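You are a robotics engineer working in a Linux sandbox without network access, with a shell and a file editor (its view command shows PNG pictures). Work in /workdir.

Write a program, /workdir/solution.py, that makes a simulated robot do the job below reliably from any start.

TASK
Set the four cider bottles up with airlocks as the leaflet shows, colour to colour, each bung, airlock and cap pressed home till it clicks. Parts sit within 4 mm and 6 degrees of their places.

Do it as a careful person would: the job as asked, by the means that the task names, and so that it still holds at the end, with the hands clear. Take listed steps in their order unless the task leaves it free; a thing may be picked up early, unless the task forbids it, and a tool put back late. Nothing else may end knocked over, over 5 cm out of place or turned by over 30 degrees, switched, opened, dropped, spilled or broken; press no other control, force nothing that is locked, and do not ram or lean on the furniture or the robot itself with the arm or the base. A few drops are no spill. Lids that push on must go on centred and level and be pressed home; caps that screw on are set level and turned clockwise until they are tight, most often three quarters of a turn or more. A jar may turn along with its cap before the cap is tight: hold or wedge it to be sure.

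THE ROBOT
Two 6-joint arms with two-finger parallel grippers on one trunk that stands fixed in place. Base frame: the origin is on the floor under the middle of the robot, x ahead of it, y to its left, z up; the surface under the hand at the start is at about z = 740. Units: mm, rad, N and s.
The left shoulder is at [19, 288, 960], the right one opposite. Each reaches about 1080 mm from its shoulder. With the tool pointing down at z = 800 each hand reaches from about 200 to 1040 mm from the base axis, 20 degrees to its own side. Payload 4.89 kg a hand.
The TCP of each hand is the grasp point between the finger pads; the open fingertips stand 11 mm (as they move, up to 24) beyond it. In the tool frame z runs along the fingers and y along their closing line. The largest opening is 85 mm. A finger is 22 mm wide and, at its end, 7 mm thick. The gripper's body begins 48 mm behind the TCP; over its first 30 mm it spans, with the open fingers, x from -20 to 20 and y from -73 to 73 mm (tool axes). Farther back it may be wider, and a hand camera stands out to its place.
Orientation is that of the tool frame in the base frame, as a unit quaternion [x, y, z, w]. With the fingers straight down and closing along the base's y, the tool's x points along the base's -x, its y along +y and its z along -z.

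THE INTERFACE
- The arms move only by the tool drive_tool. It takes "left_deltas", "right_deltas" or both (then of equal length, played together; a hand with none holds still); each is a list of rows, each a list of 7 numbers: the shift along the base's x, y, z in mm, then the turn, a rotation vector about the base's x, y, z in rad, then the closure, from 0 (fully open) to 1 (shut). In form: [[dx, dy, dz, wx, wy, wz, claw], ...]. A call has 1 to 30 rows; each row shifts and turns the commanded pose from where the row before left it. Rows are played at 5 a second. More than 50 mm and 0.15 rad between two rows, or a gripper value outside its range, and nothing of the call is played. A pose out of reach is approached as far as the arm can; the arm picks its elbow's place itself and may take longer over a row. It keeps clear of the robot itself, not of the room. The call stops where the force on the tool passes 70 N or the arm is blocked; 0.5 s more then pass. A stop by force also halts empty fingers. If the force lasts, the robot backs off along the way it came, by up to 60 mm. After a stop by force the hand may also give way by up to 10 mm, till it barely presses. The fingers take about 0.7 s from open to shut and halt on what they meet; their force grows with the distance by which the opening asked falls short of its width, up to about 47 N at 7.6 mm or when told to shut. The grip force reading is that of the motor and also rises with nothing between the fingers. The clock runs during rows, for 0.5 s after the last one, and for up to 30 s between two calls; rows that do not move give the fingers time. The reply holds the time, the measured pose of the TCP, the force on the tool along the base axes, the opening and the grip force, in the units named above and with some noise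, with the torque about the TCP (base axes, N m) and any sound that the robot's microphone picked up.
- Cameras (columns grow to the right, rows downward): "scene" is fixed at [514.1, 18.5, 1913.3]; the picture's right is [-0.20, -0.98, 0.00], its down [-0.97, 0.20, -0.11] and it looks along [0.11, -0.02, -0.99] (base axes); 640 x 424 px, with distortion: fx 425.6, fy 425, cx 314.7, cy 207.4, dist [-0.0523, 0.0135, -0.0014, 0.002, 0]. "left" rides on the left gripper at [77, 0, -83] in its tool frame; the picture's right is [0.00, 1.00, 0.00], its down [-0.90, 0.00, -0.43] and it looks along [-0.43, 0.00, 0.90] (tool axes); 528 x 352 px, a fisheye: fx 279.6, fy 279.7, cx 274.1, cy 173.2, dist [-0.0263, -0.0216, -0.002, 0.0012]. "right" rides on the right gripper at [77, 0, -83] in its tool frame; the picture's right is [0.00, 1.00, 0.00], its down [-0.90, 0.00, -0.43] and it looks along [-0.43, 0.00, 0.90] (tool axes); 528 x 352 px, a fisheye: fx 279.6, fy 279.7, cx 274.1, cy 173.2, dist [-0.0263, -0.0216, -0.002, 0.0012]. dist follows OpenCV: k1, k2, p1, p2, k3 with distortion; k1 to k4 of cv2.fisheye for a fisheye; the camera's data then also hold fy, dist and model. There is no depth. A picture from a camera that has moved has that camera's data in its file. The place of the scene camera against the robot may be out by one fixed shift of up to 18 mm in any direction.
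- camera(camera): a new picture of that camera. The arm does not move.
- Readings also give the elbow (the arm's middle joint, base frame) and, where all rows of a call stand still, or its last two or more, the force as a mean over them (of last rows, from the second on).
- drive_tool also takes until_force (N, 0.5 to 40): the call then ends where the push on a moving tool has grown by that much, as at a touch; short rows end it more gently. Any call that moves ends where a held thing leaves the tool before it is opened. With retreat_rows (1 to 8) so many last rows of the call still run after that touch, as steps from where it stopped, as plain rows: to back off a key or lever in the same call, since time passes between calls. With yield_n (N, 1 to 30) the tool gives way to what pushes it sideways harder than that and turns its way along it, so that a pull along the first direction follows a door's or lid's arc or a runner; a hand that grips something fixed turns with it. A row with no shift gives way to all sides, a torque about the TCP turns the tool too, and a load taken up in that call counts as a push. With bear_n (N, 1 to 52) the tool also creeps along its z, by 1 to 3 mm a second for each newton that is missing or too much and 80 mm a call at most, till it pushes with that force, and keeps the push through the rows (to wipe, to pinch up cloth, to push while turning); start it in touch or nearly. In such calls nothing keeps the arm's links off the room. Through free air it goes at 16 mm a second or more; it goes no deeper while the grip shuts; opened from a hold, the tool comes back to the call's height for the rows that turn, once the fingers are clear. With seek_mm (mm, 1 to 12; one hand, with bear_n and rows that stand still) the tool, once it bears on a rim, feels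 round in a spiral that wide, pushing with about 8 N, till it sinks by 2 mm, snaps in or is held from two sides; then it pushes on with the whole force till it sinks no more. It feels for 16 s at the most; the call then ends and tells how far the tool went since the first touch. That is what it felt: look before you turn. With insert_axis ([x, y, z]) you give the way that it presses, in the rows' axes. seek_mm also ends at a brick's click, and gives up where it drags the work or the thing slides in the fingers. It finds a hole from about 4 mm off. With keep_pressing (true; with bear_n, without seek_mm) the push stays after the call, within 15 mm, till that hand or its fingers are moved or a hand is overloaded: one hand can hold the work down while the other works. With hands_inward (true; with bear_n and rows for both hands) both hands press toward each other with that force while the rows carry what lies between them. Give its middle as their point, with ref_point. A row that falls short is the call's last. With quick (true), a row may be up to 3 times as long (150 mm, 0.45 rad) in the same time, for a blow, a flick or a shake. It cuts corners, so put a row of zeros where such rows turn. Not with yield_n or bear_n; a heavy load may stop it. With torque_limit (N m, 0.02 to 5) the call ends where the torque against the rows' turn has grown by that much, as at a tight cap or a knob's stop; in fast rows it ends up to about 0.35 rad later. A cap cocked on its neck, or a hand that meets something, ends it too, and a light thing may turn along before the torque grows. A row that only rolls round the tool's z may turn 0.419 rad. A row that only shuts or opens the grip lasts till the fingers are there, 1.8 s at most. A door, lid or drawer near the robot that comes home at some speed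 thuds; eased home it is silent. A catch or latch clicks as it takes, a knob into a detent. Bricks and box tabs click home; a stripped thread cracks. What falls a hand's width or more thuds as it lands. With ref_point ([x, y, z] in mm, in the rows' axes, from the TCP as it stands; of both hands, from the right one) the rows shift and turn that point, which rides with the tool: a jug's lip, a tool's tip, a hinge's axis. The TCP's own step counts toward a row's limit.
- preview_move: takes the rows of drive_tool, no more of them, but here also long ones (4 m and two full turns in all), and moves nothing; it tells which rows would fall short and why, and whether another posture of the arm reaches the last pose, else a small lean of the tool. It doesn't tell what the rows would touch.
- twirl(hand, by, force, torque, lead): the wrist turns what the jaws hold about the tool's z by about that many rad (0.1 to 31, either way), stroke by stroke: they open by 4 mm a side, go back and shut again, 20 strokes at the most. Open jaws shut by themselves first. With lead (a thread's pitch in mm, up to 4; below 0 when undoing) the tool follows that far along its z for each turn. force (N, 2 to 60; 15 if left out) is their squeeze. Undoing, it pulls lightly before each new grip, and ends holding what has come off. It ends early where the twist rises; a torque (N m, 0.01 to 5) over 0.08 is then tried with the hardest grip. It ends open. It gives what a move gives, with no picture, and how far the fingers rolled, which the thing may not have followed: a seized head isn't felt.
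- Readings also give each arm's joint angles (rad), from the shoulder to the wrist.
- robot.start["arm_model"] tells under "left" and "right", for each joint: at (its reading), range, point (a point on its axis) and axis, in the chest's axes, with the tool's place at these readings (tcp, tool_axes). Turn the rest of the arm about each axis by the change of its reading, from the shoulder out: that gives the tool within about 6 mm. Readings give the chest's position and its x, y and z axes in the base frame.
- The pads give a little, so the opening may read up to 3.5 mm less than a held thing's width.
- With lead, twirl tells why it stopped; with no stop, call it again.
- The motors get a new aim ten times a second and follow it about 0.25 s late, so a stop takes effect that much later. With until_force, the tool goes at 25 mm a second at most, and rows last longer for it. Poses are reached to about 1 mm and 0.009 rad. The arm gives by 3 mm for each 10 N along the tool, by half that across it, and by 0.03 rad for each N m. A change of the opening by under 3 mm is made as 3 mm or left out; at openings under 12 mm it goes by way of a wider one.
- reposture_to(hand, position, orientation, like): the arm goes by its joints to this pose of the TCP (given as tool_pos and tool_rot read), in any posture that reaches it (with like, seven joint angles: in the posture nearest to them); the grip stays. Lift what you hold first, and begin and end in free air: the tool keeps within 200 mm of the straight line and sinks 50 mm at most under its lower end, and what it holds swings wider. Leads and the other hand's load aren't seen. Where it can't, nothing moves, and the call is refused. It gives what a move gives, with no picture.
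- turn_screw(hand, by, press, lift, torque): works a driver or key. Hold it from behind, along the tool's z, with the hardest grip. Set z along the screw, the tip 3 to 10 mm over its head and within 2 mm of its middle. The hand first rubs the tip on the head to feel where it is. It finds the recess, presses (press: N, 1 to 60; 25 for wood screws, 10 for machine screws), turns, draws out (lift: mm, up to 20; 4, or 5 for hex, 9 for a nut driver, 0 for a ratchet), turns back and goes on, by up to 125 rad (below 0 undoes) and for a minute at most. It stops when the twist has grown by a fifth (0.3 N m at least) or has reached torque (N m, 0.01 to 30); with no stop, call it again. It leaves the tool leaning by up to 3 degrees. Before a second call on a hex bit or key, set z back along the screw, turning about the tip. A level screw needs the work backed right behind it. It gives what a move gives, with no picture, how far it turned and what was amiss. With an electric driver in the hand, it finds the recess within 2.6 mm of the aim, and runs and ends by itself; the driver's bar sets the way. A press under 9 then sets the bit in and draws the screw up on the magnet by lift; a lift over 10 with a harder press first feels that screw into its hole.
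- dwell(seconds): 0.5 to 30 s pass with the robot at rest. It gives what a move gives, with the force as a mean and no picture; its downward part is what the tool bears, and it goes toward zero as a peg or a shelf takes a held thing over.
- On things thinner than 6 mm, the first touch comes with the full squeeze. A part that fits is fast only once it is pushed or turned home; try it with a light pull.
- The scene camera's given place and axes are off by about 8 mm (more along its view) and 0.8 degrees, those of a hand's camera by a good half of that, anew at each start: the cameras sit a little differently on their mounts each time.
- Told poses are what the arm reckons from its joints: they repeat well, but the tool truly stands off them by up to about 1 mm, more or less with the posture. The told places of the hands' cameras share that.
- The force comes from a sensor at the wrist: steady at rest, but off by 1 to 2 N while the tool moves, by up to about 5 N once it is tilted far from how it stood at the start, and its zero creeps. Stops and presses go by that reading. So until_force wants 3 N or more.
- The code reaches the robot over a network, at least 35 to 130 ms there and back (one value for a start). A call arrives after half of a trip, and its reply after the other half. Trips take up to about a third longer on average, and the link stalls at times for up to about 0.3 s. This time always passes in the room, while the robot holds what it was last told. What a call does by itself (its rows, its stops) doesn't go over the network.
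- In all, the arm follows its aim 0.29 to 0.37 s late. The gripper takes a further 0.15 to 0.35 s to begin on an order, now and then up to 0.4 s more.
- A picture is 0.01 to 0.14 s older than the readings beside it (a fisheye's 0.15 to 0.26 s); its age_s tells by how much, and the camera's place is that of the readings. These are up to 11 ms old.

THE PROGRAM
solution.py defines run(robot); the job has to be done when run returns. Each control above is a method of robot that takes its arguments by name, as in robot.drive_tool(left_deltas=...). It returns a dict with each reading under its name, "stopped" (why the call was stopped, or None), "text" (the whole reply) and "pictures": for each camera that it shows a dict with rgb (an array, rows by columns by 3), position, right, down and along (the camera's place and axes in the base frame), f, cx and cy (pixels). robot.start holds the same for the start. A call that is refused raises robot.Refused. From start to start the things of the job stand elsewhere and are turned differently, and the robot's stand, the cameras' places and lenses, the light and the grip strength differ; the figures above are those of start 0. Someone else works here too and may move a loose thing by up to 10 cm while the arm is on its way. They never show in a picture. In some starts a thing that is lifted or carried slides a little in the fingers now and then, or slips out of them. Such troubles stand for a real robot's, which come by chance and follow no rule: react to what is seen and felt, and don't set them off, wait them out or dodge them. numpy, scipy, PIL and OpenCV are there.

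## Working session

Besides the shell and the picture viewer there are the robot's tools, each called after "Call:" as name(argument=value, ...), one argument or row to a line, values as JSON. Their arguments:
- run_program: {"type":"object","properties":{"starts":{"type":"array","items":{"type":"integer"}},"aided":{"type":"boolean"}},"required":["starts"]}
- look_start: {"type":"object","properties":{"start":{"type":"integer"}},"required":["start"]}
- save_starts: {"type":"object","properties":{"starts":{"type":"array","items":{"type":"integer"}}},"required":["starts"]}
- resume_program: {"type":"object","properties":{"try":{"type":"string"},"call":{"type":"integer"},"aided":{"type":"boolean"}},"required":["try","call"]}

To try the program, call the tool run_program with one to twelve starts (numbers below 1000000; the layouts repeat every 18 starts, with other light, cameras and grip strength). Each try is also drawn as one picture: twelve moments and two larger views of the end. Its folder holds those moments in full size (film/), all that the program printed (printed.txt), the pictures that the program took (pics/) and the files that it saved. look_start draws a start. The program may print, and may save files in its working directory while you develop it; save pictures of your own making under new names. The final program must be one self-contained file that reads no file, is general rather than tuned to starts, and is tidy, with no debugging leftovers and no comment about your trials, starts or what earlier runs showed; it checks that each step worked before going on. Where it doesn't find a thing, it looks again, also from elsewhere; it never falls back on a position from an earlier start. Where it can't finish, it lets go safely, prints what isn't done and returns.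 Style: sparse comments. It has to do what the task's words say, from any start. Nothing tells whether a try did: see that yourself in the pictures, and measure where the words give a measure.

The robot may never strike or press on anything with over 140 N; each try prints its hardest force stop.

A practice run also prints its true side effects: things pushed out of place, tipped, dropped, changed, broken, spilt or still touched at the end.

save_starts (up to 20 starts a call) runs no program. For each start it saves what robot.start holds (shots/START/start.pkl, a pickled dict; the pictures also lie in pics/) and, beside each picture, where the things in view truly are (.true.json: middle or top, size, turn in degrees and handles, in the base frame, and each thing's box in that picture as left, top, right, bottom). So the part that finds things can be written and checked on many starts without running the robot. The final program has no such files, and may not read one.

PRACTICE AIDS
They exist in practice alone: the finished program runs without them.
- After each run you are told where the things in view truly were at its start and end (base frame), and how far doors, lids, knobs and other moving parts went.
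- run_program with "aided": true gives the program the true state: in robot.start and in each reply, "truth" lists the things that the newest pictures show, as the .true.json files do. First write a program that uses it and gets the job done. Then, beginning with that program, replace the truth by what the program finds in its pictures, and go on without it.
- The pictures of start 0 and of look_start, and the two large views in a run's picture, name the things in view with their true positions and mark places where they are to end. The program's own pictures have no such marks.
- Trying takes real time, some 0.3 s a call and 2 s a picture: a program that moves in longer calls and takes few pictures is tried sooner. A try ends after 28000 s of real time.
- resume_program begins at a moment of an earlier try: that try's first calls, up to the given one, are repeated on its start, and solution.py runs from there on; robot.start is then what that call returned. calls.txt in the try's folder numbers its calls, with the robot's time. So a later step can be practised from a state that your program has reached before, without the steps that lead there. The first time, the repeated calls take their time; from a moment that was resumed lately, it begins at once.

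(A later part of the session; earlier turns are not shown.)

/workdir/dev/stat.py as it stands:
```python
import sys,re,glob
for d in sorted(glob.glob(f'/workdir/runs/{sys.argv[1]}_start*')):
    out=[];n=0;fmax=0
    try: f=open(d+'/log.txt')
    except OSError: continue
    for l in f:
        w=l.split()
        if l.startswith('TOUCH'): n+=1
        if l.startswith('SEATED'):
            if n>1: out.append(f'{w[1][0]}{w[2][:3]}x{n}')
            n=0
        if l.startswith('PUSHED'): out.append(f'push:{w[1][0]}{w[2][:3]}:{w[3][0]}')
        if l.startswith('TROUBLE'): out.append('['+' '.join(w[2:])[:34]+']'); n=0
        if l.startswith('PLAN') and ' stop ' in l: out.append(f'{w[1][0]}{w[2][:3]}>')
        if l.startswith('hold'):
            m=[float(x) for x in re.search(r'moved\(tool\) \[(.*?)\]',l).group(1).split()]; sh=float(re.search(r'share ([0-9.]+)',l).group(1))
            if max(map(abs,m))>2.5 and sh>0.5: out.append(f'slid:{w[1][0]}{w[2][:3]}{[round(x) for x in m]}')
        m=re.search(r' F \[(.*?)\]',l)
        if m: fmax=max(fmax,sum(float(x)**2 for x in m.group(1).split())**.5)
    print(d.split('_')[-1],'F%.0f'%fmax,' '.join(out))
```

Call:
run_program(
  starts=[524916,960661,55,59,63,57],
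)

```text
start 524916: the program ran to its end; ended at 1135 s after 720 calls; force stops 0; side effects: none; picture: runs/023_start524916/film.png
truly, at the start (base frame, mm): bottle stand middle [805.0, 0.0, 758.0], turned -90.0 degrees; red label bottle middle [692.0, 251.0, 805.0], turned 142.0 degrees; white float middle [601.0, -17.0, 758.0], turned -101.0 degrees; green label bottle middle [707.0, 529.0, 805.0], turned -41.0 degrees; white float middle [567.0, 308.0, 758.0], turned 171.0 degrees; yellow label bottle middle [902.0, 245.0, 805.0], turned 31.0 degrees; white float middle [923.0, -78.0, 758.0], turned 22.0 degrees; blue label bottle middle [658.0, 51.0, 805.0], turned -92.0 degrees; white float middle [762.0, -342.0, 758.0], turned -23.0 degrees; red bung middle [757.0, 350.0, 753.0], turned -112.0 degrees; red airlock middle [706.0, -230.0, 757.0], turned 72.0 degrees; red dust cap middle [709.0, -31.0, 746.0], turned 98.0 degrees; green bung middle [669.0, 395.0, 753.0], turned 150.0 degrees; green airlock middle [612.0, -150.0, 757.0], turned 88.0 degrees; green dust cap middle [596.0, -388.0, 746.0], turned -29.0 degrees; yellow bung middle [709.0, 150.0, 753.0], turned 16.0 degrees
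truly, at the end (base frame, mm): bottle stand middle [806.0, 0.0, 758.0], turned -90.0 degrees; red label bottle middle [806.0, 126.0, 817.0], turned -90.0 degrees; white float middle [805.0, 42.0, 930.0], turned -91.0 degrees; green label bottle middle [805.0, 42.0, 817.0], turned -91.0 degrees; white float middle [806.0, -127.0, 930.0], turned 130.0 degrees; yellow label bottle middle [806.0, -43.0, 817.0], turned -90.0 degrees; white float middle [806.0, 127.0, 930.0], turned -25.0 degrees; blue label bottle middle [806.0, -126.0, 817.0], turned -90.0 degrees; white float middle [805.0, -42.0, 930.0], turned -4.0 degrees; red bung middle [806.0, 126.0, 881.0], turned -131.0 degrees; red airlock middle [806.0, 126.0, 911.0], turned -150.0 degrees; red dust cap middle [806.0, 126.0, 948.0], turned 88.0 degrees; green bung middle [805.0, 42.0, 881.0], turned 123.0 degrees; green airlock middle [805.0, 42.0, 911.0], turned -159.0 degrees; green dust cap middle [805.0, 42.0, 948.0], turned 1.0 degrees; yellow bung middle [806.0, -43.0, 881.0], turned 37.0 degrees
All four bottles are set up.

start 960661: the program ran to its end; ended at 1529 s after 987 calls; force stops 0; side effects: none; picture: runs/023_start960661/film.png
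truly, at the start (base frame, mm): bottle stand middle [861.0, -52.0, 758.0], turned 109.0 degrees; red label bottle middle [828.0, 392.0, 805.0], turned -60.0 degrees; white float middle [691.0, -159.0, 758.0], turned 34.0 degrees; green label bottle middle [1095.0, 234.0, 805.0], turned 29.0 degrees; white float middle [627.0, 111.0, 758.0], turned -162.0 degrees; yellow label bottle middle [945.0, 259.0, 805.0], turned -101.0 degrees; white float middle [644.0, -402.0, 758.0], turned -69.0 degrees; blue label bottle middle [818.0, 281.0, 805.0], turned -115.0 degrees; white float middle [641.0, 186.0, 758.0], turned -158.0 degrees; red bung middle [729.0, 416.0, 753.0], turned 111.0 degrees; red airlock middle [648.0, -526.0, 757.0], turned -19.0 degrees; red dust cap middle [650.0, 24.0, 746.0], turned 64.0 degrees; green bung middle [659.0, 408.0, 753.0], turned -156.0 degrees; green airlock middle [731.0, -321.0, 757.0], turned -100.0 degrees; green dust cap middle [722.0, -430.0, 746.0], turned 155.0 degrees; yellow bung middle [735.0, 224.0, 753.0], turned -94.0 degrees
truly, at the end (base frame, mm): bottle stand middle [862.0, -52.0, 758.0], turned 109.0 degrees; red label bottle middle [903.0, -171.0, 817.0], turned 109.0 degrees; white float middle [904.0, -171.0, 930.0], turned -99.0 degrees; green label bottle middle [876.0, -92.0, 817.0], turned 108.0 degrees; yellow label bottle middle [849.0, -12.0, 817.0], turned 110.0 degrees; white float middle [821.0, 69.0, 930.0], turned -28.0 degrees; blue label bottle middle [821.0, 67.0, 817.0], turned 109.0 degrees; white float middle [849.0, -11.0, 930.0], turned -176.0 degrees; red bung middle [903.0, -171.0, 881.0], turned 76.0 degrees; red airlock middle [903.0, -171.0, 911.0], turned -100.0 degrees;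 red dust cap middle [903.0, -171.0, 948.0], turned 44.0 degrees; green bung middle [876.0, -92.0, 881.0], turned 163.0 degrees; green airlock middle [876.0, -92.0, 911.0], turned 180.0 degrees; green dust cap middle [876.0, -92.0, 948.0], turned 175.0 degrees; yellow bung middle [849.0, -12.0, 881.0], turned -102.0 degrees; yellow airlock middle [849.0, -12.0, 911.0], turned 152.0 degrees
the green bottle is no longer there; looking again
the white float would not go home; looking again
All four bottles are set up.

start 55: the program ran to its end; ended at 1330 s after 808 calls; force stops 0; side effects: none; picture: runs/023_start55/film.png
truly, at the start (base frame, mm): bottle stand middle [861.0, -52.0, 758.0], turned 109.0 degrees; red label bottle middle [828.0, 392.0, 805.0], turned -60.0 degrees; white float middle [691.0, -159.0, 758.0], turned 34.0 degrees; green label bottle middle [1095.0, 234.0, 805.0], turned 29.0 degrees; white float middle [627.0, 111.0, 758.0], turned -162.0 degrees; yellow label bottle middle [945.0, 259.0, 805.0], turned -101.0 degrees; white float middle [644.0, -402.0, 758.0], turned -69.0 degrees; blue label bottle middle [818.0, 281.0, 805.0], turned -115.0 degrees; white float middle [641.0, 186.0, 758.0], turned -158.0 degrees; red bung middle [729.0, 416.0, 753.0], turned 111.0 degrees; red airlock middle [648.0, -526.0, 757.0], turned -19.0 degrees; red dust cap middle [650.0, 24.0, 746.0], turned 64.0 degrees; green bung middle [659.0, 408.0, 753.0], turned -156.0 degrees; green airlock middle [731.0, -321.0, 757.0], turned -100.0 degrees; green dust cap middle [722.0, -430.0, 746.0], turned 155.0 degrees; yellow bung middle [735.0, 224.0, 753.0], turned -94.0 degrees
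truly, at the end (base frame, mm): bottle stand middle [862.0, -52.0, 758.0], turned 109.0 degrees; red label bottle middle [903.0, -171.0, 817.0], turned 109.0 degrees; white float middle [904.0, -171.0, 930.0], turned 35.0 degrees; green label bottle middle [876.0, -92.0, 817.0], turned 108.0 degrees; yellow label bottle middle [849.0, -13.0, 817.0], turned 110.0 degrees; white float middle [822.0, 68.0, 930.0], turned -30.0 degrees; blue label bottle middle [821.0, 67.0, 817.0], turned 109.0 degrees; red bung middle [903.0, -171.0, 881.0], turned 77.0 degrees; red airlock middle [903.0, -171.0, 911.0], turned -101.0 degrees; red dust cap middle [903.0, -171.0, 948.0], turned 44.0 degrees; green bung middle [876.0, -92.0, 881.0], turned 163.0 degrees; green airlock middle [876.0, -92.0, 911.0], turned 179.0 degrees; green dust cap middle [876.0, -92.0, 948.0], turned 175.0 degrees; yellow bung middle [849.0, -13.0, 881.0], turned -103.0 degrees; yellow airlock middle [849.0, -13.0, 911.0], turned 150.0 degrees; yellow dust cap middle [849.0, -13.0, 948.0], turned 109.0 degrees
All four bottles are set up.

start 59: the program ran to its end; ended at 1246 s after 735 calls; force stops 0; side effects: none; picture: runs/023_start59/film.png
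truly, at the start (base frame, mm): bottle stand middle [853.0, -43.0, 758.0], turned -89.0 degrees; red label bottle middle [868.0, 211.0, 805.0], turned -80.0 degrees; white float middle [677.0, -132.0, 758.0], turned 129.0 degrees; green label bottle middle [722.0, 470.0, 805.0], turned -53.0 degrees; white float middle [737.0, 11.0, 758.0], turned 0.0 degrees; yellow label bottle middle [957.0, 19.0, 805.0], turned 8.0 degrees; white float middle [642.0, 146.0, 758.0], turned 89.0 degrees; blue label bottle middle [881.0, 335.0, 805.0], turned -26.0 degrees; white float middle [745.0, -119.0, 758.0], turned 27.0 degrees; red bung middle [698.0, 161.0, 753.0], turned 59.0 degrees; red airlock middle [1001.0, -302.0, 757.0], turned -142.0 degrees; red dust cap middle [630.0, -249.0, 746.0], turned 123.0 degrees; green bung middle [619.0, -25.0, 753.0], turned 65.0 degrees; green airlock middle [791.0, -335.0, 757.0], turned 123.0 degrees; green dust cap middle [671.0, -442.0, 746.0], turned 174.0 degrees; yellow bung middle [709.0, 239.0, 753.0], turned 13.0 degrees
truly, at the end (base frame, mm): bottle stand middle [854.0, -43.0, 758.0], turned -89.0 degrees; red label bottle middle [851.0, 83.0, 817.0], turned -89.0 degrees; white float middle [855.0, -83.0, 930.0], turned 129.0 degrees; green label bottle middle [853.0, 0.0, 817.0], turned -88.0 degrees; white float middle [852.0, 83.0, 930.0], turned 9.0 degrees; yellow label bottle middle [854.0, -84.0, 817.0], turned -90.0 degrees; white float middle [857.0, -167.0, 930.0], turned 69.0 degrees; blue label bottle middle [856.0, -168.0, 817.0], turned -89.0 degrees; white float middle [853.0, 0.0, 930.0], turned 37.0 degrees; red bung middle [851.0, 83.0, 881.0], turned 50.0 degrees; red airlock middle [851.0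, 83.0, 911.0], turned 178.0 degrees; red dust cap middle [851.0, 83.0, 948.0], turned 153.0 degrees; green bung middle [853.0, 0.0, 881.0], turned 63.0 degrees; green airlock middle [853.0, 0.0, 911.0], turned 133.0 degrees; green dust cap middle [853.0, 0.0, 948.0], turned -96.0 degrees; yellow bung middle [854.0, -84.0, 881.0], turned -18.0 degrees
the red bottle is no longer there; looking again
All four bottles are set up.

start 63: the program ran to its end; ended at 1208 s after 811 calls; force stops 0; side effects: none; picture: runs/023_start63/film.png
truly, at the start (base frame, mm): bottle stand middle [787.0, 97.0, 758.0], turned -85.0 degrees; red label bottle middle [918.0, 471.0, 805.0], turned -89.0 degrees; white float middle [686.0, -11.0, 758.0], turned -166.0 degrees; green label bottle middle [610.0, 504.0, 805.0], turned 75.0 degrees; white float middle [741.0, 342.0, 758.0], turned -60.0 degrees; yellow label bottle middle [926.0, 372.0, 805.0], turned 175.0 degrees; white float middle [892.0, 49.0, 758.0], turned 152.0 degrees; blue label bottle middle [909.0, 265.0, 805.0], turned 79.0 degrees; white float middle [681.0, 138.0, 758.0], turned 32.0 degrees; red bung middle [632.0, 277.0, 753.0], turned 29.0 degrees; red airlock middle [676.0, -156.0, 757.0], turned 18.0 degrees; red dust cap middle [585.0, -272.0, 746.0], turned 177.0 degrees; green bung middle [673.0, 51.0, 753.0], turned -151.0 degrees; green airlock middle [593.0, -148.0, 757.0], turned -80.0 degrees; green dust cap middle [1009.0, -246.0, 746.0], turned -40.0 degrees; yellow bung middle [648.0, 343.0, 753.0], turned 97.0 degrees
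truly, at the end (base frame, mm): bottle stand middle [788.0, 97.0, 758.0], turned -85.0 degrees; red label bottle middle [777.0, 222.0, 817.0], turned -85.0 degrees; white float middle [799.0, -29.0, 930.0], turned -171.0 degrees; green label bottle middle [784.0, 139.0, 817.0], turned -86.0 degrees; white float middle [776.0, 222.0, 930.0], turned -44.0 degrees; yellow label bottle middle [791.0, 54.0, 817.0], turned -86.0 degrees; white float middle [790.0, 54.0, 930.0], turned -127.0 degrees; blue label bottle middle [799.0, -30.0, 817.0], turned -86.0 degrees; white float middle [784.0, 138.0, 930.0], turned 30.0 degrees; red bung middle [777.0, 222.0, 881.0], turned -21.0 degrees; red airlock middle [777.0, 222.0, 911.0], turned 171.0 degrees; red dust cap middle [777.0, 222.0, 948.0], turned -155.0 degrees; green bung middle [784.0, 139.0, 881.0], turned -118.0 degrees; green airlock middle [784.0, 139.0, 911.0], turned -151.0 degrees; green dust cap middle [784.0, 139.0, 948.0], turned -20.0 degrees; yellow bung middle [791.0, 54.0, 881.0], turned 67.0 degrees
All four bottles are set up.

start 57: the program ran to its end; ended at 1120 s after 722 calls; force stops 0; side effects: none; picture: runs/023_start57/film.png
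truly, at the start (base frame, mm): bottle stand middle [705.0, 0.0, 758.0], turned -90.0 degrees; red label bottle middle [904.0, 345.0, 805.0], turned -137.0 degrees; white float middle [493.0, 217.0, 758.0], turned 28.0 degrees; green label bottle middle [624.0, 453.0, 805.0], turned 180.0 degrees; white float middle [462.0, 103.0, 758.0], turned 98.0 degrees; yellow label bottle middle [814.0, 101.0, 805.0], turned 104.0 degrees; white float middle [616.0, -33.0, 758.0], turned -171.0 degrees; blue label bottle middle [554.0, 58.0, 805.0], turned 134.0 degrees; white float middle [611.0, -73.0, 758.0], turned -173.0 degrees; red bung middle [514.0, 268.0, 753.0], turned -86.0 degrees; red airlock middle [564.0, -256.0, 757.0], turned 43.0 degrees; red dust cap middle [594.0, -171.0, 746.0], turned -33.0 degrees; green bung middle [550.0, 200.0, 753.0], turned 127.0 degrees; green airlock middle [655.0, -482.0, 779.0], turned -4.0 degrees; green dust cap middle [469.0, -183.0, 746.0], turned -132.0 degrees; yellow bung middle [550.0, 373.0, 753.0], turned -151.0 degrees
truly, at the end (base frame, mm): bottle stand middle [705.0, 0.0, 758.0], turned -90.0 degrees; red label bottle middle [704.0, 126.0, 817.0], turned -89.0 degrees; white float middle [704.0, -127.0, 930.0], turned -13.0 degrees; green label bottle middle [705.0, 42.0, 817.0], turned -90.0 degrees; white float middle [706.0, -41.0, 930.0], turned 80.0 degrees; yellow label bottle middle [705.0, -42.0, 817.0], turned -90.0 degrees; white float middle [705.0, 128.0, 930.0], turned 171.0 degrees; blue label bottle middle [705.0, -127.0, 817.0], turned -90.0 degrees; white float middle [705.0, 41.0, 930.0], turned 176.0 degrees; red bung middle [704.0, 126.0, 881.0], turned -136.0 degrees; red airlock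 middle [704.0, 126.0, 911.0], turned -150.0 degrees; red dust cap middle [704.0, 126.0, 948.0], turned -23.0 degrees; green bung middle [705.0, 42.0, 881.0], turned 121.0 degrees; green airlock middle [705.0, 42.0, 911.0], turned 26.0 degrees; green dust cap middle [705.0, 42.0, 948.0], turned -102.0 degrees; yellow bung middle [705.0, -42.0, 881.0], turned 169.0 degrees
All four bottles are set up.
```

```bash
cd /workdir; python dev/stat.py 023; grep -n -E "float|TROUBLE" runs/023_start960661/log.txt | cut -c1-220 | tail -120
```

```text
start524916 F35 gbotx2 slid:bbot[3, 0, 0] bbotx2 push:gbun:T push:bbun:T push:rair:T push:yair:T
start55 F34 rbotx2 rairx16 yair> push:yair:T
start57 F43 rbotx8 push:bbun:T push:gair:T push:yair:T
start59 F43 [red bottle is no longer there] bbotx2 push:rbun:T push:gbun:T push:bbun:T rair> push:gair:T
start63 F45 rbotx2 bbotx2 push:rbun:T push:ybun:T push:bbun:T push:rair:T push:gair:T push:yair:T push:bair:T
start960661 F35 slid:rbot[4, 0, 2] rbotx2 [green bottle is no longer there] slid:ybot[3, 0, 0] ybotx2 rbunx3 push:ybun:T rairx5 push:gair:T yair> push:yair:T [white float would not go home]
103:found white float [ 690.52 -158.61  758.  ] [ 0. -0.  1.] 0.94 True
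104:found white float [640.41 185.92 758.  ] [0. 0. 1.] 0.92 True
105:found white float [627.21 110.8  758.  ] [-0.  0.  1.] 0.90 True
106:found white float [ 642.63 -400.7   758.  ] [-0. -0.  1.] 0.84 True
254:TROUBLE the green bottle is no longer there
865:PLAN white float [ 691. -159.  758.] right h23 w21 [15. 10. 10.] [ 903. -171.  942.] home 0.5
872:sight white float [ 689.94 -158.12  758.  ] moved [-0.58  0.49 -0.  ] [ 0. -0.  1.] share 1.00/33 overlap 0.92/682
881:hold white float moved(tool) [-9.02  0.13  0.15] axis [ 0. -0.  1.] [-0.32 -0.06  0.94] share 0.00 first 0.21 w 20.9
885:hold white float moved(tool) [-5.03  0.88 -0.24] axis [ 0. -0.  1.] [-0.02 -0.    1.  ] share 0.47 first 0.47 w 20.9
889:TOUCH white float True rel [-0.45 -0.02 39.39]
891:TOUCH white float True rel [-0.35 -0.12 39.19]
895:hold white float moved(tool) [-7.22  0.33 -0.8 ] axis [ 0.01 -0.    1.  ] [-0.23 -0.04  0.97] share 0.00 first 0.26 w 20.9
899:TOUCH white float True rel [-0.9   1.48 38.15]
901:TOUCH white float True rel [-0.93  1.58 38.16]
905:hold white float moved(tool) [-8.04  0.19 -1.32] axis [-0. -0.  1.] [-0.4  -0.07  0.91] share 0.00 first 0.39 w 20.9
909:TOUCH white float True rel [ 0.48 -1.74 37.86]
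911:TOUCH white float True rel [ 0.28 -1.84 37.86]
915:hold white float moved(tool) [-4.89  0.25 -0.32] axis [-0. -0.  1.] [-0.03 -0.01  1.  ] share 0.00 first 0.41 w 20.9
919:TOUCH white float True rel [ 0.5   1.02 37.65]
921:TOUCH white float True rel [ 0.43  1.12 37.63]
925:hold white float moved(tool) [-6.67 -0.49 -0.73] axis [-0. -0.  1.] [-0.21 -0.04  0.98] share 0.00 first 0.34 w 20.9
929:TOUCH white float True rel [-0.93 -0.29 37.83]
931:TOUCH white float True rel [-1.13 -0.29 37.83]
935:hold white float moved(tool) [-7.42  0.38 -0.83] axis [0.   0.01 1.  ] [-0.22 -0.03  0.97] share 0.00 first 0.35 w 20.9
939:TOUCH white float True rel [ 2.12 -0.89 37.38]
941:TOUCH white float True rel [ 2.02 -0.89 37.28]
945:hold white float moved(tool) [-5.56  0.01 -0.37] axis [-0. -0.  1.] [-0.03 -0.01  1.  ] share 0.47 first 0.47 w 20.9
949:TOUCH white float True rel [-0.68  2.84 39.77]
951:TOUCH white float True rel [-0.48  2.86 39.77]
955:hold white float moved(tool) [-8.21 -0.11 -1.8 ] axis [0.   0.01 1.  ] [-0.16 -0.02  0.99] share 0.00 first 0.23 w 20.9
959:TOUCH white float True rel [-0.8  -2.67 38.02]
961:TOUCH white float True rel [-0.92 -2.74 38.04]
965:hold white float moved(tool) [-9.68  0.01 -2.28] axis [0.01 0.   1.  ] [-0.26 -0.05  0.97] share 0.00 first 0.30 w 20.9
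969:TOUCH white float True rel [ 2.    0.69 37.42]
971:TOUCH white float True rel [ 1.9   0.79 37.42]
975:hold white float moved(tool) [-11.43  -0.59   0.55] axis [-0.   -0.01  1.  ] [-0.39 -0.08  0.92] share 0.00 first 0.32 w 20.9
979:TOUCH white float True rel [-2.51  1.17 37.72]
981:TOUCH white float True rel [-2.61  1.27 37.82]
985:hold white float moved(tool) [-12.82   0.07  -0.8 ] axis [0.   0.01 1.  ] [-0.49 -0.08  0.87] share 0.00 first 0.30 w 20.9
989:TOUCH white float True rel [ 1.27 -3.53 37.8 ]
991:TOUCH white float True rel [ 1.22 -3.59 37.85]
995:hold white float moved(tool) [-6.69 -0.2  -1.45] axis [0. 0. 1.] [-0.07 -0.01  1.  ] share 0.00 first 0.34 w 20.9
999:TOUCH white float True rel [ 1.61  3.67 37.87]
1001:TOUCH white float True rel [ 1.51  3.67 37.87]
1005:hold white float moved(tool) [-12.82  -0.27  -1.16] axis [0. 0. 1.] [-0.5  -0.09  0.86] share 0.00 first 0.24 w 20.9
1009:TOUCH white float True rel [-2.84 -1.97 37.86]
1011:TOUCH white float True rel [-2.79 -1.96 37.91]
1015:hold white float moved(tool) [-8.23 -0.69 -1.93] axis [ 0.01 -0.    1.  ] [-0.18 -0.04  0.98] share 0.00 first 0.17 w 20.9
1019:TOUCH white float True rel [ 3.23 -0.88 37.55]
1021:TOUCH white float True rel [ 3.23 -0.98 37.55]
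1025:hold white float moved(tool) [-6.99  0.13 -1.35] axis [-0.  0.  1.] [-0.11 -0.02  0.99] share 0.00 first 0.29 w 20.9
1029:TOUCH white float True rel [-2.49  2.81 38.31]
1031:TOUCH white float True rel [-2.52  2.82 38.33]
1035:hold white float moved(tool) [-12.26  -0.43  -0.62] axis [-0.  0.  1.] [-0.48 -0.08  0.87] share 0.00 first 0.23 w 20.9
1039:TOUCH white float True rel [-0.13 -3.71 37.6 ]
1041:TOUCH white float True rel [-0.15 -3.82 37.62]
1049:hold white float moved(tool) [ 7.79 -0.39  0.52] axis [-0.05 -0.01  1.  ] [0.2  0.04 0.98] share 0.00 first 0.00 w 20.9
1055:TROUBLE the white float would not go home
1057:search white float [ 690.74 -158.49  740.  ]
1075:found white float [ 676.84 -160.86  758.  ] [ 0. -0.  1.] 0.90 True
1076:PLAN white float [ 677. -161.  758.] right h23 w21 [-15.  10. 240.] [ 903. -170.  942.] home 1.0
1083:sight white float [ 676.67 -160.78  758.  ] moved [-0.18  0.08 -0.  ] [ 0. -0.  1.] share 0.95/38 overlap 0.97/888
1092:hold white float moved(tool) [ 6.21 -0.91 11.29] axis [ 0. -0.  1.] [-0.06 -0.11  0.99] share 0.00 first 0.00 w 20.9
1096:hold white float moved(tool) [10.08  0.82 11.47] axis [-0.  0.  1.] [-0.14 -0.24  0.96] share 0.00 first 0.00 w 20.9
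1100:TOUCH white float False rel [ 0.1  0.1 11.6]
1101:SEATED white float rel [ 0.1  0.1 11.6] False
1106:sight white float [ 903.33 -171.3   930.  ] moved [ 0.33 -0.19 -0.  ] [-0. -0.  1.] share 0.86/36 overlap 0.95/767
1107:PLAN white float [627. 111. 758.] right h23 w21 [15. 30. 10.] [877. -92. 942.] home 0.5
1113:sight white float [626.16 110.14 758.  ] moved [-1.05 -0.66 -0.  ] [0. 0. 1.] share 1.00/33 overlap 0.95/691
1122:hold white float moved(tool) [-18.34   0.58  -1.18] axis [-0.  0.  1.] [-0.54 -0.1   0.84] share 0.00 first 0.17 w 20.9
1126:hold white float moved(tool) [-14.43   0.2   -0.41] axis [-0.  0.  1.] [-0.51 -0.09  0.85] share 0.00 first 0.00 w 20.9
1130:TOUCH white float False rel [ 0.43 -0.01 12.11]
1131:SEATED white float rel [ 0.43 -0.01 12.11] False
1136:sight white float [876.92 -90.53 930.  ] moved [ 1.38  1.42 -0.  ] [0. 0. 1.] share 1.00/31 overlap 0.90/634
1137:PLAN white float [640. 186. 758.] right h23 w21 [15. 40. 20.] [848. -13. 942.] home 0.5
1143:sight white float [639.53 186.01 758.  ] moved [-0.88  0.1  -0.  ] [0. 0. 1.] share 0.94/33 overlap 0.97/688
1152:hold white float moved(tool) [10.96  0.57  7.25] axis [ 0. -0.  1.] [0.25 0.09 0.96] share 0.00 first 0.17 w 20.9
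1156:hold white float moved(tool) [ 0.14 -0.57 -0.26] axis [ 0. -0.  1.] [0.04 0.01 1.  ] share 0.00 first 0.34 w 20.9
1160:TOUCH white float False rel [-0.63  0.09 11.49]
1161:SEATED white float rel [-0.63  0.09 11.49] False
1166:sight white float [847.92 -10.93 930.  ] moved [-0.1   1.08 -0.  ] [0. 0. 1.] share 1.00/31 overlap 0.99/658
1167:PLAN white float [ 643. -401.  758.] right h23 w21 [ 15. 350.  30.] [822.  68. 942.] home 0.6
1173:sight white float [ 642.43 -400.88  758.  ] moved [-0.2  -0.18 -0.  ] [ 0. -0.  1.] share 0.97/33 overlap 0.97/687
1182:hold white float moved(tool) [ 8.14  0.54 10.11] axis [-0.  0.  1.] [-0.03 -0.01  1.  ] share 0.00 first 0.00 w 20.9
1186:hold white float moved(tool) [10.59  1.09  7.67] axis [-0.01 -0.    1.  ] [0.2  0.11 0.97] share 0.00 first 0.29 w 20.9
1190:TOUCH white float False rel [ 0.16 -0.05 11.92]
1191:SEATED white float rel [ 0.16 -0.05 11.92] False
1196:sight white float [820.46  69.17 930.  ] moved [-0.   1.5 -0. ] [0. 0. 1.] share 1.00/31 overlap 0.99/640
```

View /workdir/runs/023_start960661/film.png

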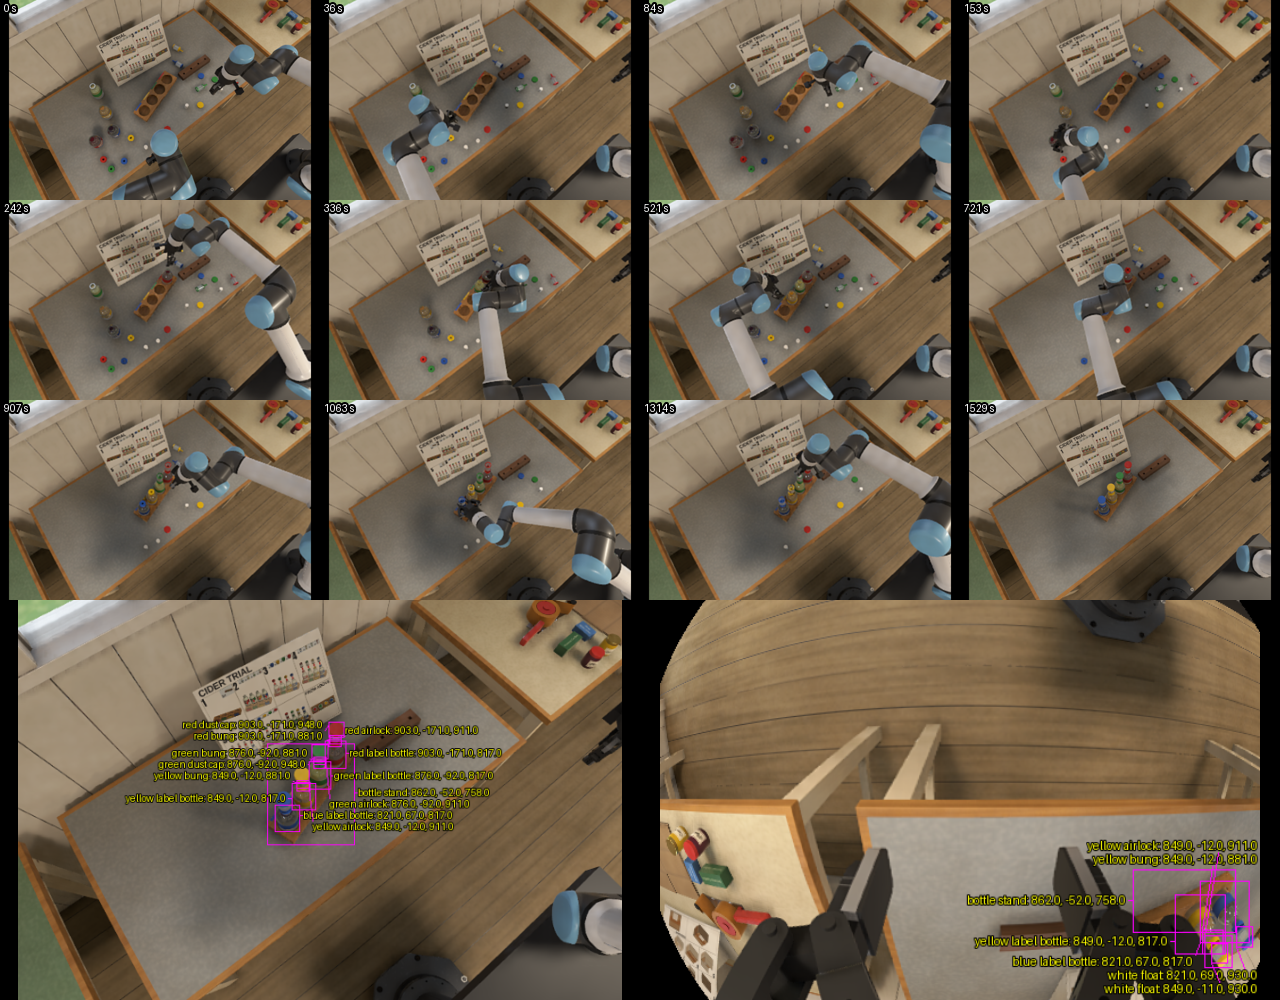

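```bash
cd /workdir; grep -H "^hold white" runs/01[4-9]*/log.txt runs/02*/log.txt | grep -v "share 0.00" | sed -E 's/runs\///; s/\/log.txt//; s/hold white float moved.tool.//; s/axis \[[^]]*\]//' | awk '{print}' | cut -c1-130 | head -150; grep -h "^hold white" runs/01[4-9]*/log.txt runs/02*/log.txt | wc -l
```

```text
014_start36: [-0.13  0.04 -0.02]  [0.01 0.01 1.  ] share 0.46 first 0.46 w 20.8
014_start36: [ 0.05  0.04 -0.03]  [0.   0.01 1.  ] share 0.50 first 0.50 w 20.8
014_start36: [ 0.14  0.55 -0.06]  [ 0.02 -0.    1.  ] share 0.86 first 0.86 w 20.8
014_start36: [ 0.05 -0.18 -0.02]  [0. 0. 1.] share 0.93 first 0.93 w 20.8
014_start36: [-0.52  0.05 -0.04]  [-0. -0.  1.] share 0.52 first 0.52 w 20.8
014_start36: [ 0.59  0.25 -0.03]  [0.01 0.   1.  ] share 0.60 first 0.60 w 20.8
014_start36: [-0.13  0.21  0.03]  [0.03 0.   1.  ] share 0.71 first 0.71 w 20.8
014_start36: [-0.05 -0.05  0.01]  [0.01 0.   1.  ] share 0.78 first 0.78 w 20.8
014_start45: [-0.74  0.71 -0.04]  [ 0.01 -0.    1.  ] share 0.63 first 0.63 w 20.7
014_start45: [ 0.23 -0.24 -0.05]  [0.01 0.   1.  ] share 0.47 first 0.47 w 20.7
014_start46: [-0.45  0.59 -0.08]  [ 0.01 -0.    1.  ] share 0.97 first 0.97 w 20.8
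014_start46: [ 0.47  0.53 -0.02]  [ 0.02 -0.    1.  ] share 0.90 first 0.90 w 20.8
014_start46: [-0.26 -0.2  -0.16]  [0.02 0.01 1.  ] share 0.85 first 0.85 w 20.8
014_start46: [ 0.87  0.22 -0.05]  [0.02 0.01 1.  ] share 0.85 first 0.85 w 20.8
014_start46: [ 0.78  0.17 -0.12]  [0.03 0.   1.  ] share 0.88 first 0.88 w 20.4
014_start46: [-0.23 -0.21 -0.05]  [0.01 0.   1.  ] share 0.81 first 0.81 w 20.4
014_start46: [-0.2   0.47  0.04]  [0.03 0.01 1.  ] share 0.81 first 0.81 w 20.8
014_start46: [ 0.2  -0.01  0.05]  [ 0.01 -0.    1.  ] share 0.96 first 0.96 w 20.8
014_start47: [-0.13 -0.03  0.01]  [0.01 0.   1.  ] share 0.57 first 0.57 w 20.4
014_start47: [-0.69  0.61 -0.  ]  [ 0.02 -0.    1.  ] share 0.73 first 0.73 w 20.9
014_start47: [0.28 0.06 0.03]  [ 0. -0.  1.] share 0.60 first 0.60 w 20.9
014_start47: [-0.43  0.42 -0.01]  [0.01 0.   1.  ] share 0.46 first 0.46 w 20.9
014_start47: [-0.64  0.1  -0.04]  [0.01 0.   1.  ] share 0.71 first 0.71 w 20.9
015_start39: [-0.17 -0.09  0.01]  [-0. -0.  1.] share 0.46 first 0.46 w 20.9
015_start39: [-0.48  0.06 -0.02]  [-0. -0.  1.] share 0.48 first 0.48 w 20.9
015_start39: [0.07 0.54 0.02]  [0. 0. 1.] share 0.48 first 0.48 w 20.9
015_start49: [-0.37 -0.45 -0.  ]  [0.01 0.   1.  ] share 0.54 first 0.54 w 20.9
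015_start50: [-0.79 -0.29 -0.05]  [-0.01 -0.    1.  ] share 0.59 first 0.59 w 20.7
015_start50: [0.2  0.48 0.02]  [0. 0. 1.] share 0.50 first 0.50 w 20.7
015_start50: [-0.66  0.04 -0.03]  [0. 0. 1.] share 0.48 first 0.48 w 20.7
015_start50: [-0.56  0.53 -0.07]  [-0.01  0.    1.  ] share 0.59 first 0.59 w 20.7
015_start50: [-0.37  0.55 -0.  ]  [-0.  0.  1.] share 0.55 first 0.55 w 20.7
015_start50: [ 0.18 -0.09  0.01]  [-0. -0.  1.] share 0.53 first 0.53 w 20.7
015_start51: [-0.01  0.23  0.03]  [ 0.02 -0.    1.  ] share 0.71 first 0.71 w 20.7
015_start51: [-0.8  -0.11 -0.06]  [ 0. -0.  1.] share 0.72 first 0.72 w 20.7
015_start51: [-0.3  -0.44 -0.05]  [0.01 0.   1.  ] share 0.56 first 0.56 w 20.7
015_start51: [-0.14 -0.14 -0.05]  [0.01 0.   1.  ] share 0.62 first 0.62 w 20.7
015_start51: [-0.33  0.46 -0.  ]  [ 0.01 -0.    1.  ] share 0.79 first 0.79 w 20.7
015_start51: [0.26 0.03 0.05]  [ 0.02 -0.01  1.  ] share 0.88 first 0.88 w 20.7
015_start51: [-0.25  0.09  0.01]  [0.02 0.   1.  ] share 0.81 first 0.81 w 20.7
015_start51: [ 0.55 -0.58  0.05]  [0.02 0.01 1.  ] share 0.65 first 0.65 w 20.7
015_start52: [0.06 0.09 0.  ]  [ 0.   -0.01  1.  ] share 0.58 first 0.58 w 20.8
015_start52: [ 0.09  0.06 -0.  ]  [ 0. -0.  1.] share 0.56 first 0.56 w 20.8
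015_start53: [-0.85 -0.24 -0.04]  [0.01 0.   1.  ] share 0.80 first 0.80 w 20.5
015_start53: [0.39 0.89 0.07]  [0.01 0.   1.  ] share 0.80 first 0.80 w 20.5
015_start53: [-1.05  0.17 -0.09]  [-0.01  0.01  1.  ] share 0.58 first 0.58 w 20.8
015_start53: [1.01 0.01 0.12]  [ 0.02 -0.01  1.  ] share 0.92 first 0.92 w 20.8
015_start53: [ 0.11 -0.04  0.06]  [0.02 0.01 1.  ] share 0.92 first 0.92 w 20.8
015_start53: [ 0.32 -0.1   0.05]  [0.02 0.   1.  ] share 0.88 first 0.88 w 20.8
015_start53: [-0.08 -0.15  0.02]  [0.01 0.   1.  ] share 0.81 first 0.81 w 20.8
015_start53: [ 0.53 -0.03  0.05]  [0.03 0.   1.  ] share 0.82 first 0.82 w 20.8
017_start46: [-0.4   0.09 -0.03]  [ 0.01 -0.    1.  ] share 1.00 first 1.00 w 20.8
017_start46: [-0.19 -0.49 -0.01]  [0. 0. 1.] share 1.00 first 1.00 w 20.8
017_start46: [-0.01 -0.14  0.01]  [-0.    0.01  1.  ] share 1.00 first 1.00 w 20.8
017_start46: [ 0.4  -0.02  0.03]  [-0.    0.01  1.  ] share 1.00 first 1.00 w 20.8
017_start49: [ 0.01 -0.06 -0.04]  [ 0. -0.  1.] share 0.78 first 0.78 w 20.9
017_start49: [-0.38  0.11  0.03]  [-0.01 -0.    1.  ] share 0.93 first 0.93 w 20.9
017_start49: [ 0.29 -0.    0.06]  [-0. -0.  1.] share 0.78 first 0.78 w 20.9
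017_start49: [-0.32 -0.05  0.04]  [-0.01 -0.    1.  ] share 0.85 first 0.85 w 20.9
017_start49: [-3.33 -0.75 -0.31]  [ 0.5  -0.87  0.01] share 0.56 first 0.56 w 20.3
017_start49: [0.26 0.31 0.07]  [-0.03 -0.01  1.  ] share 0.78 first 0.78 w 20.9
017_start49: [-0.41  0.09  0.01]  [-0.02 -0.01  1.  ] share 1.00 first 1.00 w 20.9
017_start51: [-0.89  0.03  0.03]  [-0.02  0.    1.  ] share 0.88 first 0.88 w 20.7
017_start51: [0.69 0.02 0.1 ]  [-0.01  0.    1.  ] share 0.93 first 0.93 w 20.7
017_start51: [-0.2   0.22 -0.01]  [-0. -0.  1.] share 0.93 first 0.93 w 20.7
017_start51: [0.33 0.04 0.02]  [-0. -0.  1.] share 1.00 first 1.00 w 20.7
017_start51: [-0.58  0.21 -0.02]  [ 0.01 -0.01  1.  ] share 0.83 first 0.83 w 20.7
017_start51: [0.55 0.24 0.07]  [ 0.02 -0.01  1.  ] share 0.88 first 0.88 w 20.7
017_start51: [0.09 0.14 0.  ]  [ 0.   -0.01  1.  ] share 1.00 first 1.00 w 20.7
017_start51: [-0.2   0.37 -0.01]  [-0. -0.  1.] share 1.00 first 1.00 w 20.7
017_start52: [-0.07  0.2   0.08]  [-0.02 -0.    1.  ] share 0.81 first 0.81 w 20.8
017_start52: [ 0.1  -0.13  0.04]  [-0.01 -0.    1.  ] share 0.94 first 0.94 w 20.8
017_start52: [ 0.02  0.33 -0.02]  [ 0.01 -0.    1.  ] share 0.79 first 0.79 w 20.8
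017_start52: [ 0.24 -0.01  0.01]  [0.01 0.   1.  ] share 0.82 first 0.82 w 20.8
017_start52: [ 0.09  0.21 -0.07]  [ 0.01 -0.01  1.  ] share 0.68 first 0.68 w 20.8
017_start52: [-1.25 -0.11  0.  ]  [-0.01  0.01  1.  ] share 0.59 first 0.59 w 20.8
017_start52: [ 0.27  0.17 -0.03]  [ 0.01 -0.    1.  ] share 0.71 first 0.71 w 20.8
017_start52: [0.33 0.07 0.01]  [ 0.   -0.01  1.  ] share 0.82 first 0.82 w 20.8
019_start188457: [-0.17  0.08  0.03]  [ 0.02 -0.01  1.  ] share 0.81 first 0.81 w 20.7
019_start188457: [-0.77  0.05 -0.08]  [-0.01  0.    1.  ] share 0.54 first 0.54 w 20.7
019_start188457: [-0.82  0.13 -0.07]  [ 0. -0.  1.] share 0.64 first 0.64 w 20.7
019_start188457: [-0.05 -0.2  -0.03]  [0.01 0.   1.  ] share 0.57 first 0.57 w 20.7
019_start188457: [-1.14  0.7  -0.07]  [ 0.01 -0.    1.  ] share 0.68 first 0.68 w 20.7
019_start188457: [ 0.09 -0.24  0.03]  [ 0.01 -0.    1.  ] share 0.85 first 0.85 w 20.7
019_start188457: [-0.35  0.02 -0.  ]  [0.01 0.01 1.  ] share 0.73 first 0.73 w 20.7
019_start188457: [0.05 0.53 0.03]  [0.02 0.01 1.  ] share 0.78 first 0.78 w 20.7
020_start15648: [-0.73  0.16 -0.04]  [0. 0. 1.] share 0.71 first 0.71 w 20.9
020_start15648: [ 0.55 -0.08  0.09]  [0.02 0.   1.  ] share 0.64 first 0.64 w 20.9
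020_start15648: [-0.88  0.56 -0.02]  [ 0.01 -0.    1.  ] share 0.75 first 0.75 w 20.9
020_start15648: [ 0.31 -0.15  0.07]  [ 0.02 -0.    1.  ] share 0.79 first 0.79 w 20.9
020_start15648: [-0.71  0.32 -0.  ]  [ 0.02 -0.01  1.  ] share 0.78 first 0.78 w 20.9
020_start15648: [0.   0.27 0.02]  [ 0.01 -0.01  1.  ] share 0.70 first 0.70 w 20.9
020_start15648: [ 0.12 -0.37 -0.17]  [0.03 0.01 1.  ] share 0.90 first 0.90 w 20.9
020_start15648: [ 0.33  0.02 -0.05]  [0.01 0.   1.  ] share 0.89 first 0.89 w 20.9
020_start163884: [-0.3   0.55  0.01]  [ 0.01 -0.    1.  ] share 0.58 first 0.58 w 20.9
020_start163884: [-0.67 -0.6  -0.07]  [0.01 0.   1.  ] share 0.56 first 0.56 w 20.9
020_start163884: [ 0.44  0.2  -0.03]  [ 0.01 -0.    1.  ] share 0.67 first 0.67 w 20.9
020_start163884: [-1.15  0.68 -0.06]  [ 0.01 -0.    1.  ] share 0.59 first 0.59 w 20.9
020_start163884: [ 0.04 -0.42 -0.03]  [-0. -0.  1.] share 0.57 first 0.57 w 20.9
020_start163884: [ 0.55  0.38 -0.05]  [0.01 0.   1.  ] share 0.60 first 0.60 w 20.9
020_start728563: [ 0.03 -0.06  0.01]  [ 0.01 -0.01  1.  ] share 0.50 first 0.50 w 20.8
020_start729115: [-0.23  0.21  0.07]  [-0.02  0.    1.  ] share 0.54 first 0.54 w 20.8
023_start57: [-0.02 -0.35 -0.03]  [0. 0. 1.] share 0.47 first 0.47 w 20.9
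023_start57: [ 0.37 -0.45 -0.02]  [0.01 0.01 1.  ] share 0.52 first 0.52 w 20.9
023_start57: [-0.22  0.42  0.01]  [ 0.01 -0.01  1.  ] share 0.50 first 0.50 w 20.9
023_start57: [-0.24 -0.22 -0.01]  [ 0.01 -0.    1.  ] share 0.46 first 0.46 w 20.9
023_start57: [-0.17 -0.25  0.01]  [ 0.01 -0.    1.  ] share 0.54 first 0.54 w 20.9
023_start57: [0.28 0.37 0.04]  [0.01 0.   1.  ] share 0.54 first 0.54 w 20.9
023_start57: [-1.17  0.08 -0.07]  [0.01 0.01 1.  ] share 0.52 first 0.52 w 20.9
023_start57: [-0.27 -1.02 -0.04]  [-0. -0.  1.] share 0.72 first 0.72 w 20.9
023_start63: [-0.49  0.01  0.  ]  [ 0.02 -0.    1.  ] share 0.93 first 0.93 w 20.7
023_start63: [0.17 0.04 0.04]  [0.02 0.   1.  ] share 0.93 first 0.93 w 20.7
023_start63: [-0.68  0.19 -0.02]  [0.01 0.   1.  ] share 0.85 first 0.85 w 20.7
023_start63: [0.23 0.07 0.04]  [ 0.01 -0.    1.  ] share 0.85 first 0.85 w 20.7
023_start63: [-0.94 -0.28 -0.07]  [-0. -0.  1.] share 0.64 first 0.64 w 20.7
023_start63: [ 0.48  0.51 -0.02]  [ 0.01 -0.01  1.  ] share 0.64 first 0.64 w 20.7
023_start63: [-0.11  0.44 -0.16]  [0.02 0.01 1.  ] share 0.71 first 0.71 w 20.7
023_start63: [ 0.44  0.2  -0.07]  [0.02 0.01 1.  ] share 0.82 first 0.82 w 20.7
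023_start960661: [-5.03  0.88 -0.24]  [-0.02 -0.    1.  ] share 0.47 first 0.47 w 20.9
023_start960661: [-5.56  0.01 -0.37]  [-0.03 -0.01  1.  ] share 0.47 first 0.47 w 20.9
283
```

```bash
cd /workdir; grep -n -E "red airlock" runs/023_start55/log.txt | cut -c1-170 | head -60; echo; grep -n -E "red bottle" runs/023_start57/log.txt | cut -c1-170 | head -40
```

```text
90:found red airlock [ 647.62 -524.61  757.  ] [-0.94  0.33 -0.  ] 0.80 True
560:PLAN red airlock [ 648. -525.  757.] right h16 w34 [-45. 180. 260.] [ 903. -172.  911.] home 2.0
570:sight red airlock [ 647.13 -525.24  757.  ] moved [-0.48 -0.63 -0.  ] [-0.95  0.33 -0.  ] share 0.68/136 overlap 0.81/1427
574:sight red airlock [ 647.01 -524.99  757.  ] moved [-0.12  0.25 -0.  ] [-0.95  0.32 -0.  ] share 0.52/147 overlap 0.73/2732
581:hold red airlock moved(tool) [-1.26  0.56 -0.04] axis [0. 0. 1.] [0.01 0.05 1.  ] share 0.90 first 0.90 w 34.0
585:hold red airlock moved(tool) [-0.36 -0.33  0.07] axis [0.   0.01 1.  ] [0.   0.01 1.  ] share 0.83 first 0.83 w 34.0
589:TOUCH red airlock True rel [ 0.14 -0.67 20.41]
591:TOUCH red airlock True rel [-0.14 -0.85 20.29]
595:hold red airlock moved(tool) [0.25 0.15 0.04] axis [-0. -0.  1.] [-0. -0.  1.] share 0.82 first 0.82 w 34.0
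599:TOUCH red airlock True rel [-0.08  1.37 22.07]
601:TOUCH red airlock True rel [-0.04  1.2  22.08]
605:hold red airlock moved(tool) [-0.2  -0.19  0.  ] axis [0. 0. 1.] [0. 0. 1.] share 0.81 first 0.81 w 34.0
609:TOUCH red airlock True rel [ 0.53 -1.79 20.47]
611:TOUCH red airlock True rel [ 0.23 -1.99 20.17]
615:hold red airlock moved(tool) [-0.14  0.22  0.05] axis [-0. -0.  1.] [-0. -0.  1.] share 0.81 first 0.81 w 34.0
619:TOUCH red airlock True rel [ 0.77  1.45 21.9 ]
621:TOUCH red airlock True rel [ 0.75  1.32 21.83]
625:hold red airlock moved(tool) [ 0.16 -0.13  0.05] axis [0. 0. 1.] [ 0.   -0.01  1.  ] share 0.86 first 0.86 w 34.0
629:TOUCH red airlock True rel [-1.19  0.02 21.4 ]
631:TOUCH red airlock True rel [-1.29  0.02 21.4 ]
635:hold red airlock moved(tool) [0.17 0.22 0.06] axis [0. 0. 1.] [0. 0. 1.] share 0.85 first 0.85 w 34.0
639:TOUCH red airlock True rel [ 1.3  -1.65 20.52]
641:TOUCH red airlock True rel [ 1.08 -1.78 20.35]
645:hold red airlock moved(tool) [ 0.06 -0.45 -0.09] axis [-0.  0.  1.] [-0.    0.01  1.  ] share 0.79 first 0.79 w 34.0
649:TOUCH red airlock True rel [-0.33  2.99 21.89]
651:TOUCH red airlock True rel [-0.43  2.89 21.89]
655:hold red airlock moved(tool) [-0.16 -0.03  0.05] axis [-0. -0.  1.] [-0. -0.  1.] share 0.82 first 0.82 w 34.0
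659:TOUCH red airlock True rel [-1.   -2.3  19.71]
661:TOUCH red airlock True rel [-1.   -3.18  1.78]
665:SEATED red airlock rel [-0.47 -1.57 -0.37] True
670:seat red airlock [ 902.62 -170.13  816.76] moved [ 0.25  0.39 -0.24] share 0.74/268
844:seat red airlock [ 902.25 -170.91  816.78] moved [-0.37 -0.78 -0.22] share 0.71/221
848:seat red airlock [ 902.4  -170.7   816.62] moved [ 0.14  0.2  -0.38] share 0.66/254
967:seat red airlock [ 902.43 -170.63  816.67] moved [ 0.04  0.07 -0.33] share 0.75/221
971:seat red airlock [ 902.58 -170.73  816.64] moved [ 0.14 -0.1  -0.36] share 0.67/218

88:found red bottle [904.38 345.29 805.  ] [-0. -0.  1.] 0.88 True
107:PLAN red bottle [904. 345. 805.] left h54 w33 [  0. 180. 180.] [705. 125. 817.] home 0.2
117:sight red bottle [904.09 345.44 805.  ] moved [-0.29  0.15 -0.  ] [-0. -0.  1.] share 0.84/44 overlap 0.35/317
121:sight red bottle [904.71 344.86 805.  ] moved [ 0.62 -0.58  0.  ] [-0. -0.  1.] share 0.77/92 overlap 0.64/470
128:hold red bottle moved(tool) [-0.18 -0.11 -0.04] axis [ 0. -0.  1.] [-0.01 -0.    1.  ] share 0.83 first 0.83 w 32.8
131:hold red bottle moved(tool) [-0.02 -0.13 -0.01] axis [-0.  0.  1.] [-0.01  0.    1.  ] share 0.83 first 0.83 w 32.8
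134:TOUCH red bottle True rel [ 0.58  0.47 16.35]
136:TOUCH red bottle True rel [ 0.69  0.11 15.55]
140:hold red bottle moved(tool) [-0.22 -0.1  -0.02] axis [0.01 0.   1.  ] [0. 0. 1.] share 0.86 first 0.86 w 32.8
143:TOUCH red bottle True rel [-0.8   0.58 17.86]
145:TOUCH red bottle True rel [-0.75  0.99 17.36]
149:hold red bottle moved(tool) [-0.36 -0.19 -0.03] axis [ 0.01 -0.    1.  ] [-0. -0.  1.] share 0.87 first 0.87 w 32.8
152:TOUCH red bottle True rel [ 1.15 -0.67 16.38]
154:TOUCH red bottle True rel [ 0.15 -0.87 16.48]
158:hold red bottle moved(tool) [-0.51 -0.18 -0.02] axis [0.   0.01 1.  ] [-0.01  0.01  1.  ] share 0.83 first 0.83 w 32.8
161:TOUCH red bottle True rel [ 0.95  0.37 15.5 ]
163:TOUCH red bottle True rel [0.87 0.62 0.7 ]
164:SEATED red bottle rel [0.87 0.62 0.7 ] False
169:sight red bottle [704.22 125.91 817.  ] moved [-0.35  0.45 -0.  ] [-0. -0.  1.] share 0.59/27 overlap 0.29/193
175:sight red bottle [703.84 126.31 817.  ] moved [-0.38  0.4  -0.  ] [-0.  0.  1.] share 0.91/88 overlap 0.74/1051
176:label red bottle 179.9 0.25 -> -179.4 0.90
386:seat red bottle [702.81 126.11 817.  ] moved [-1.03 -0.2  -0.  ] share 0.78/18
390:seat red bottle [703.37 126.21 817.01] moved [0.56 0.1  0.01] share 0.64/55
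```

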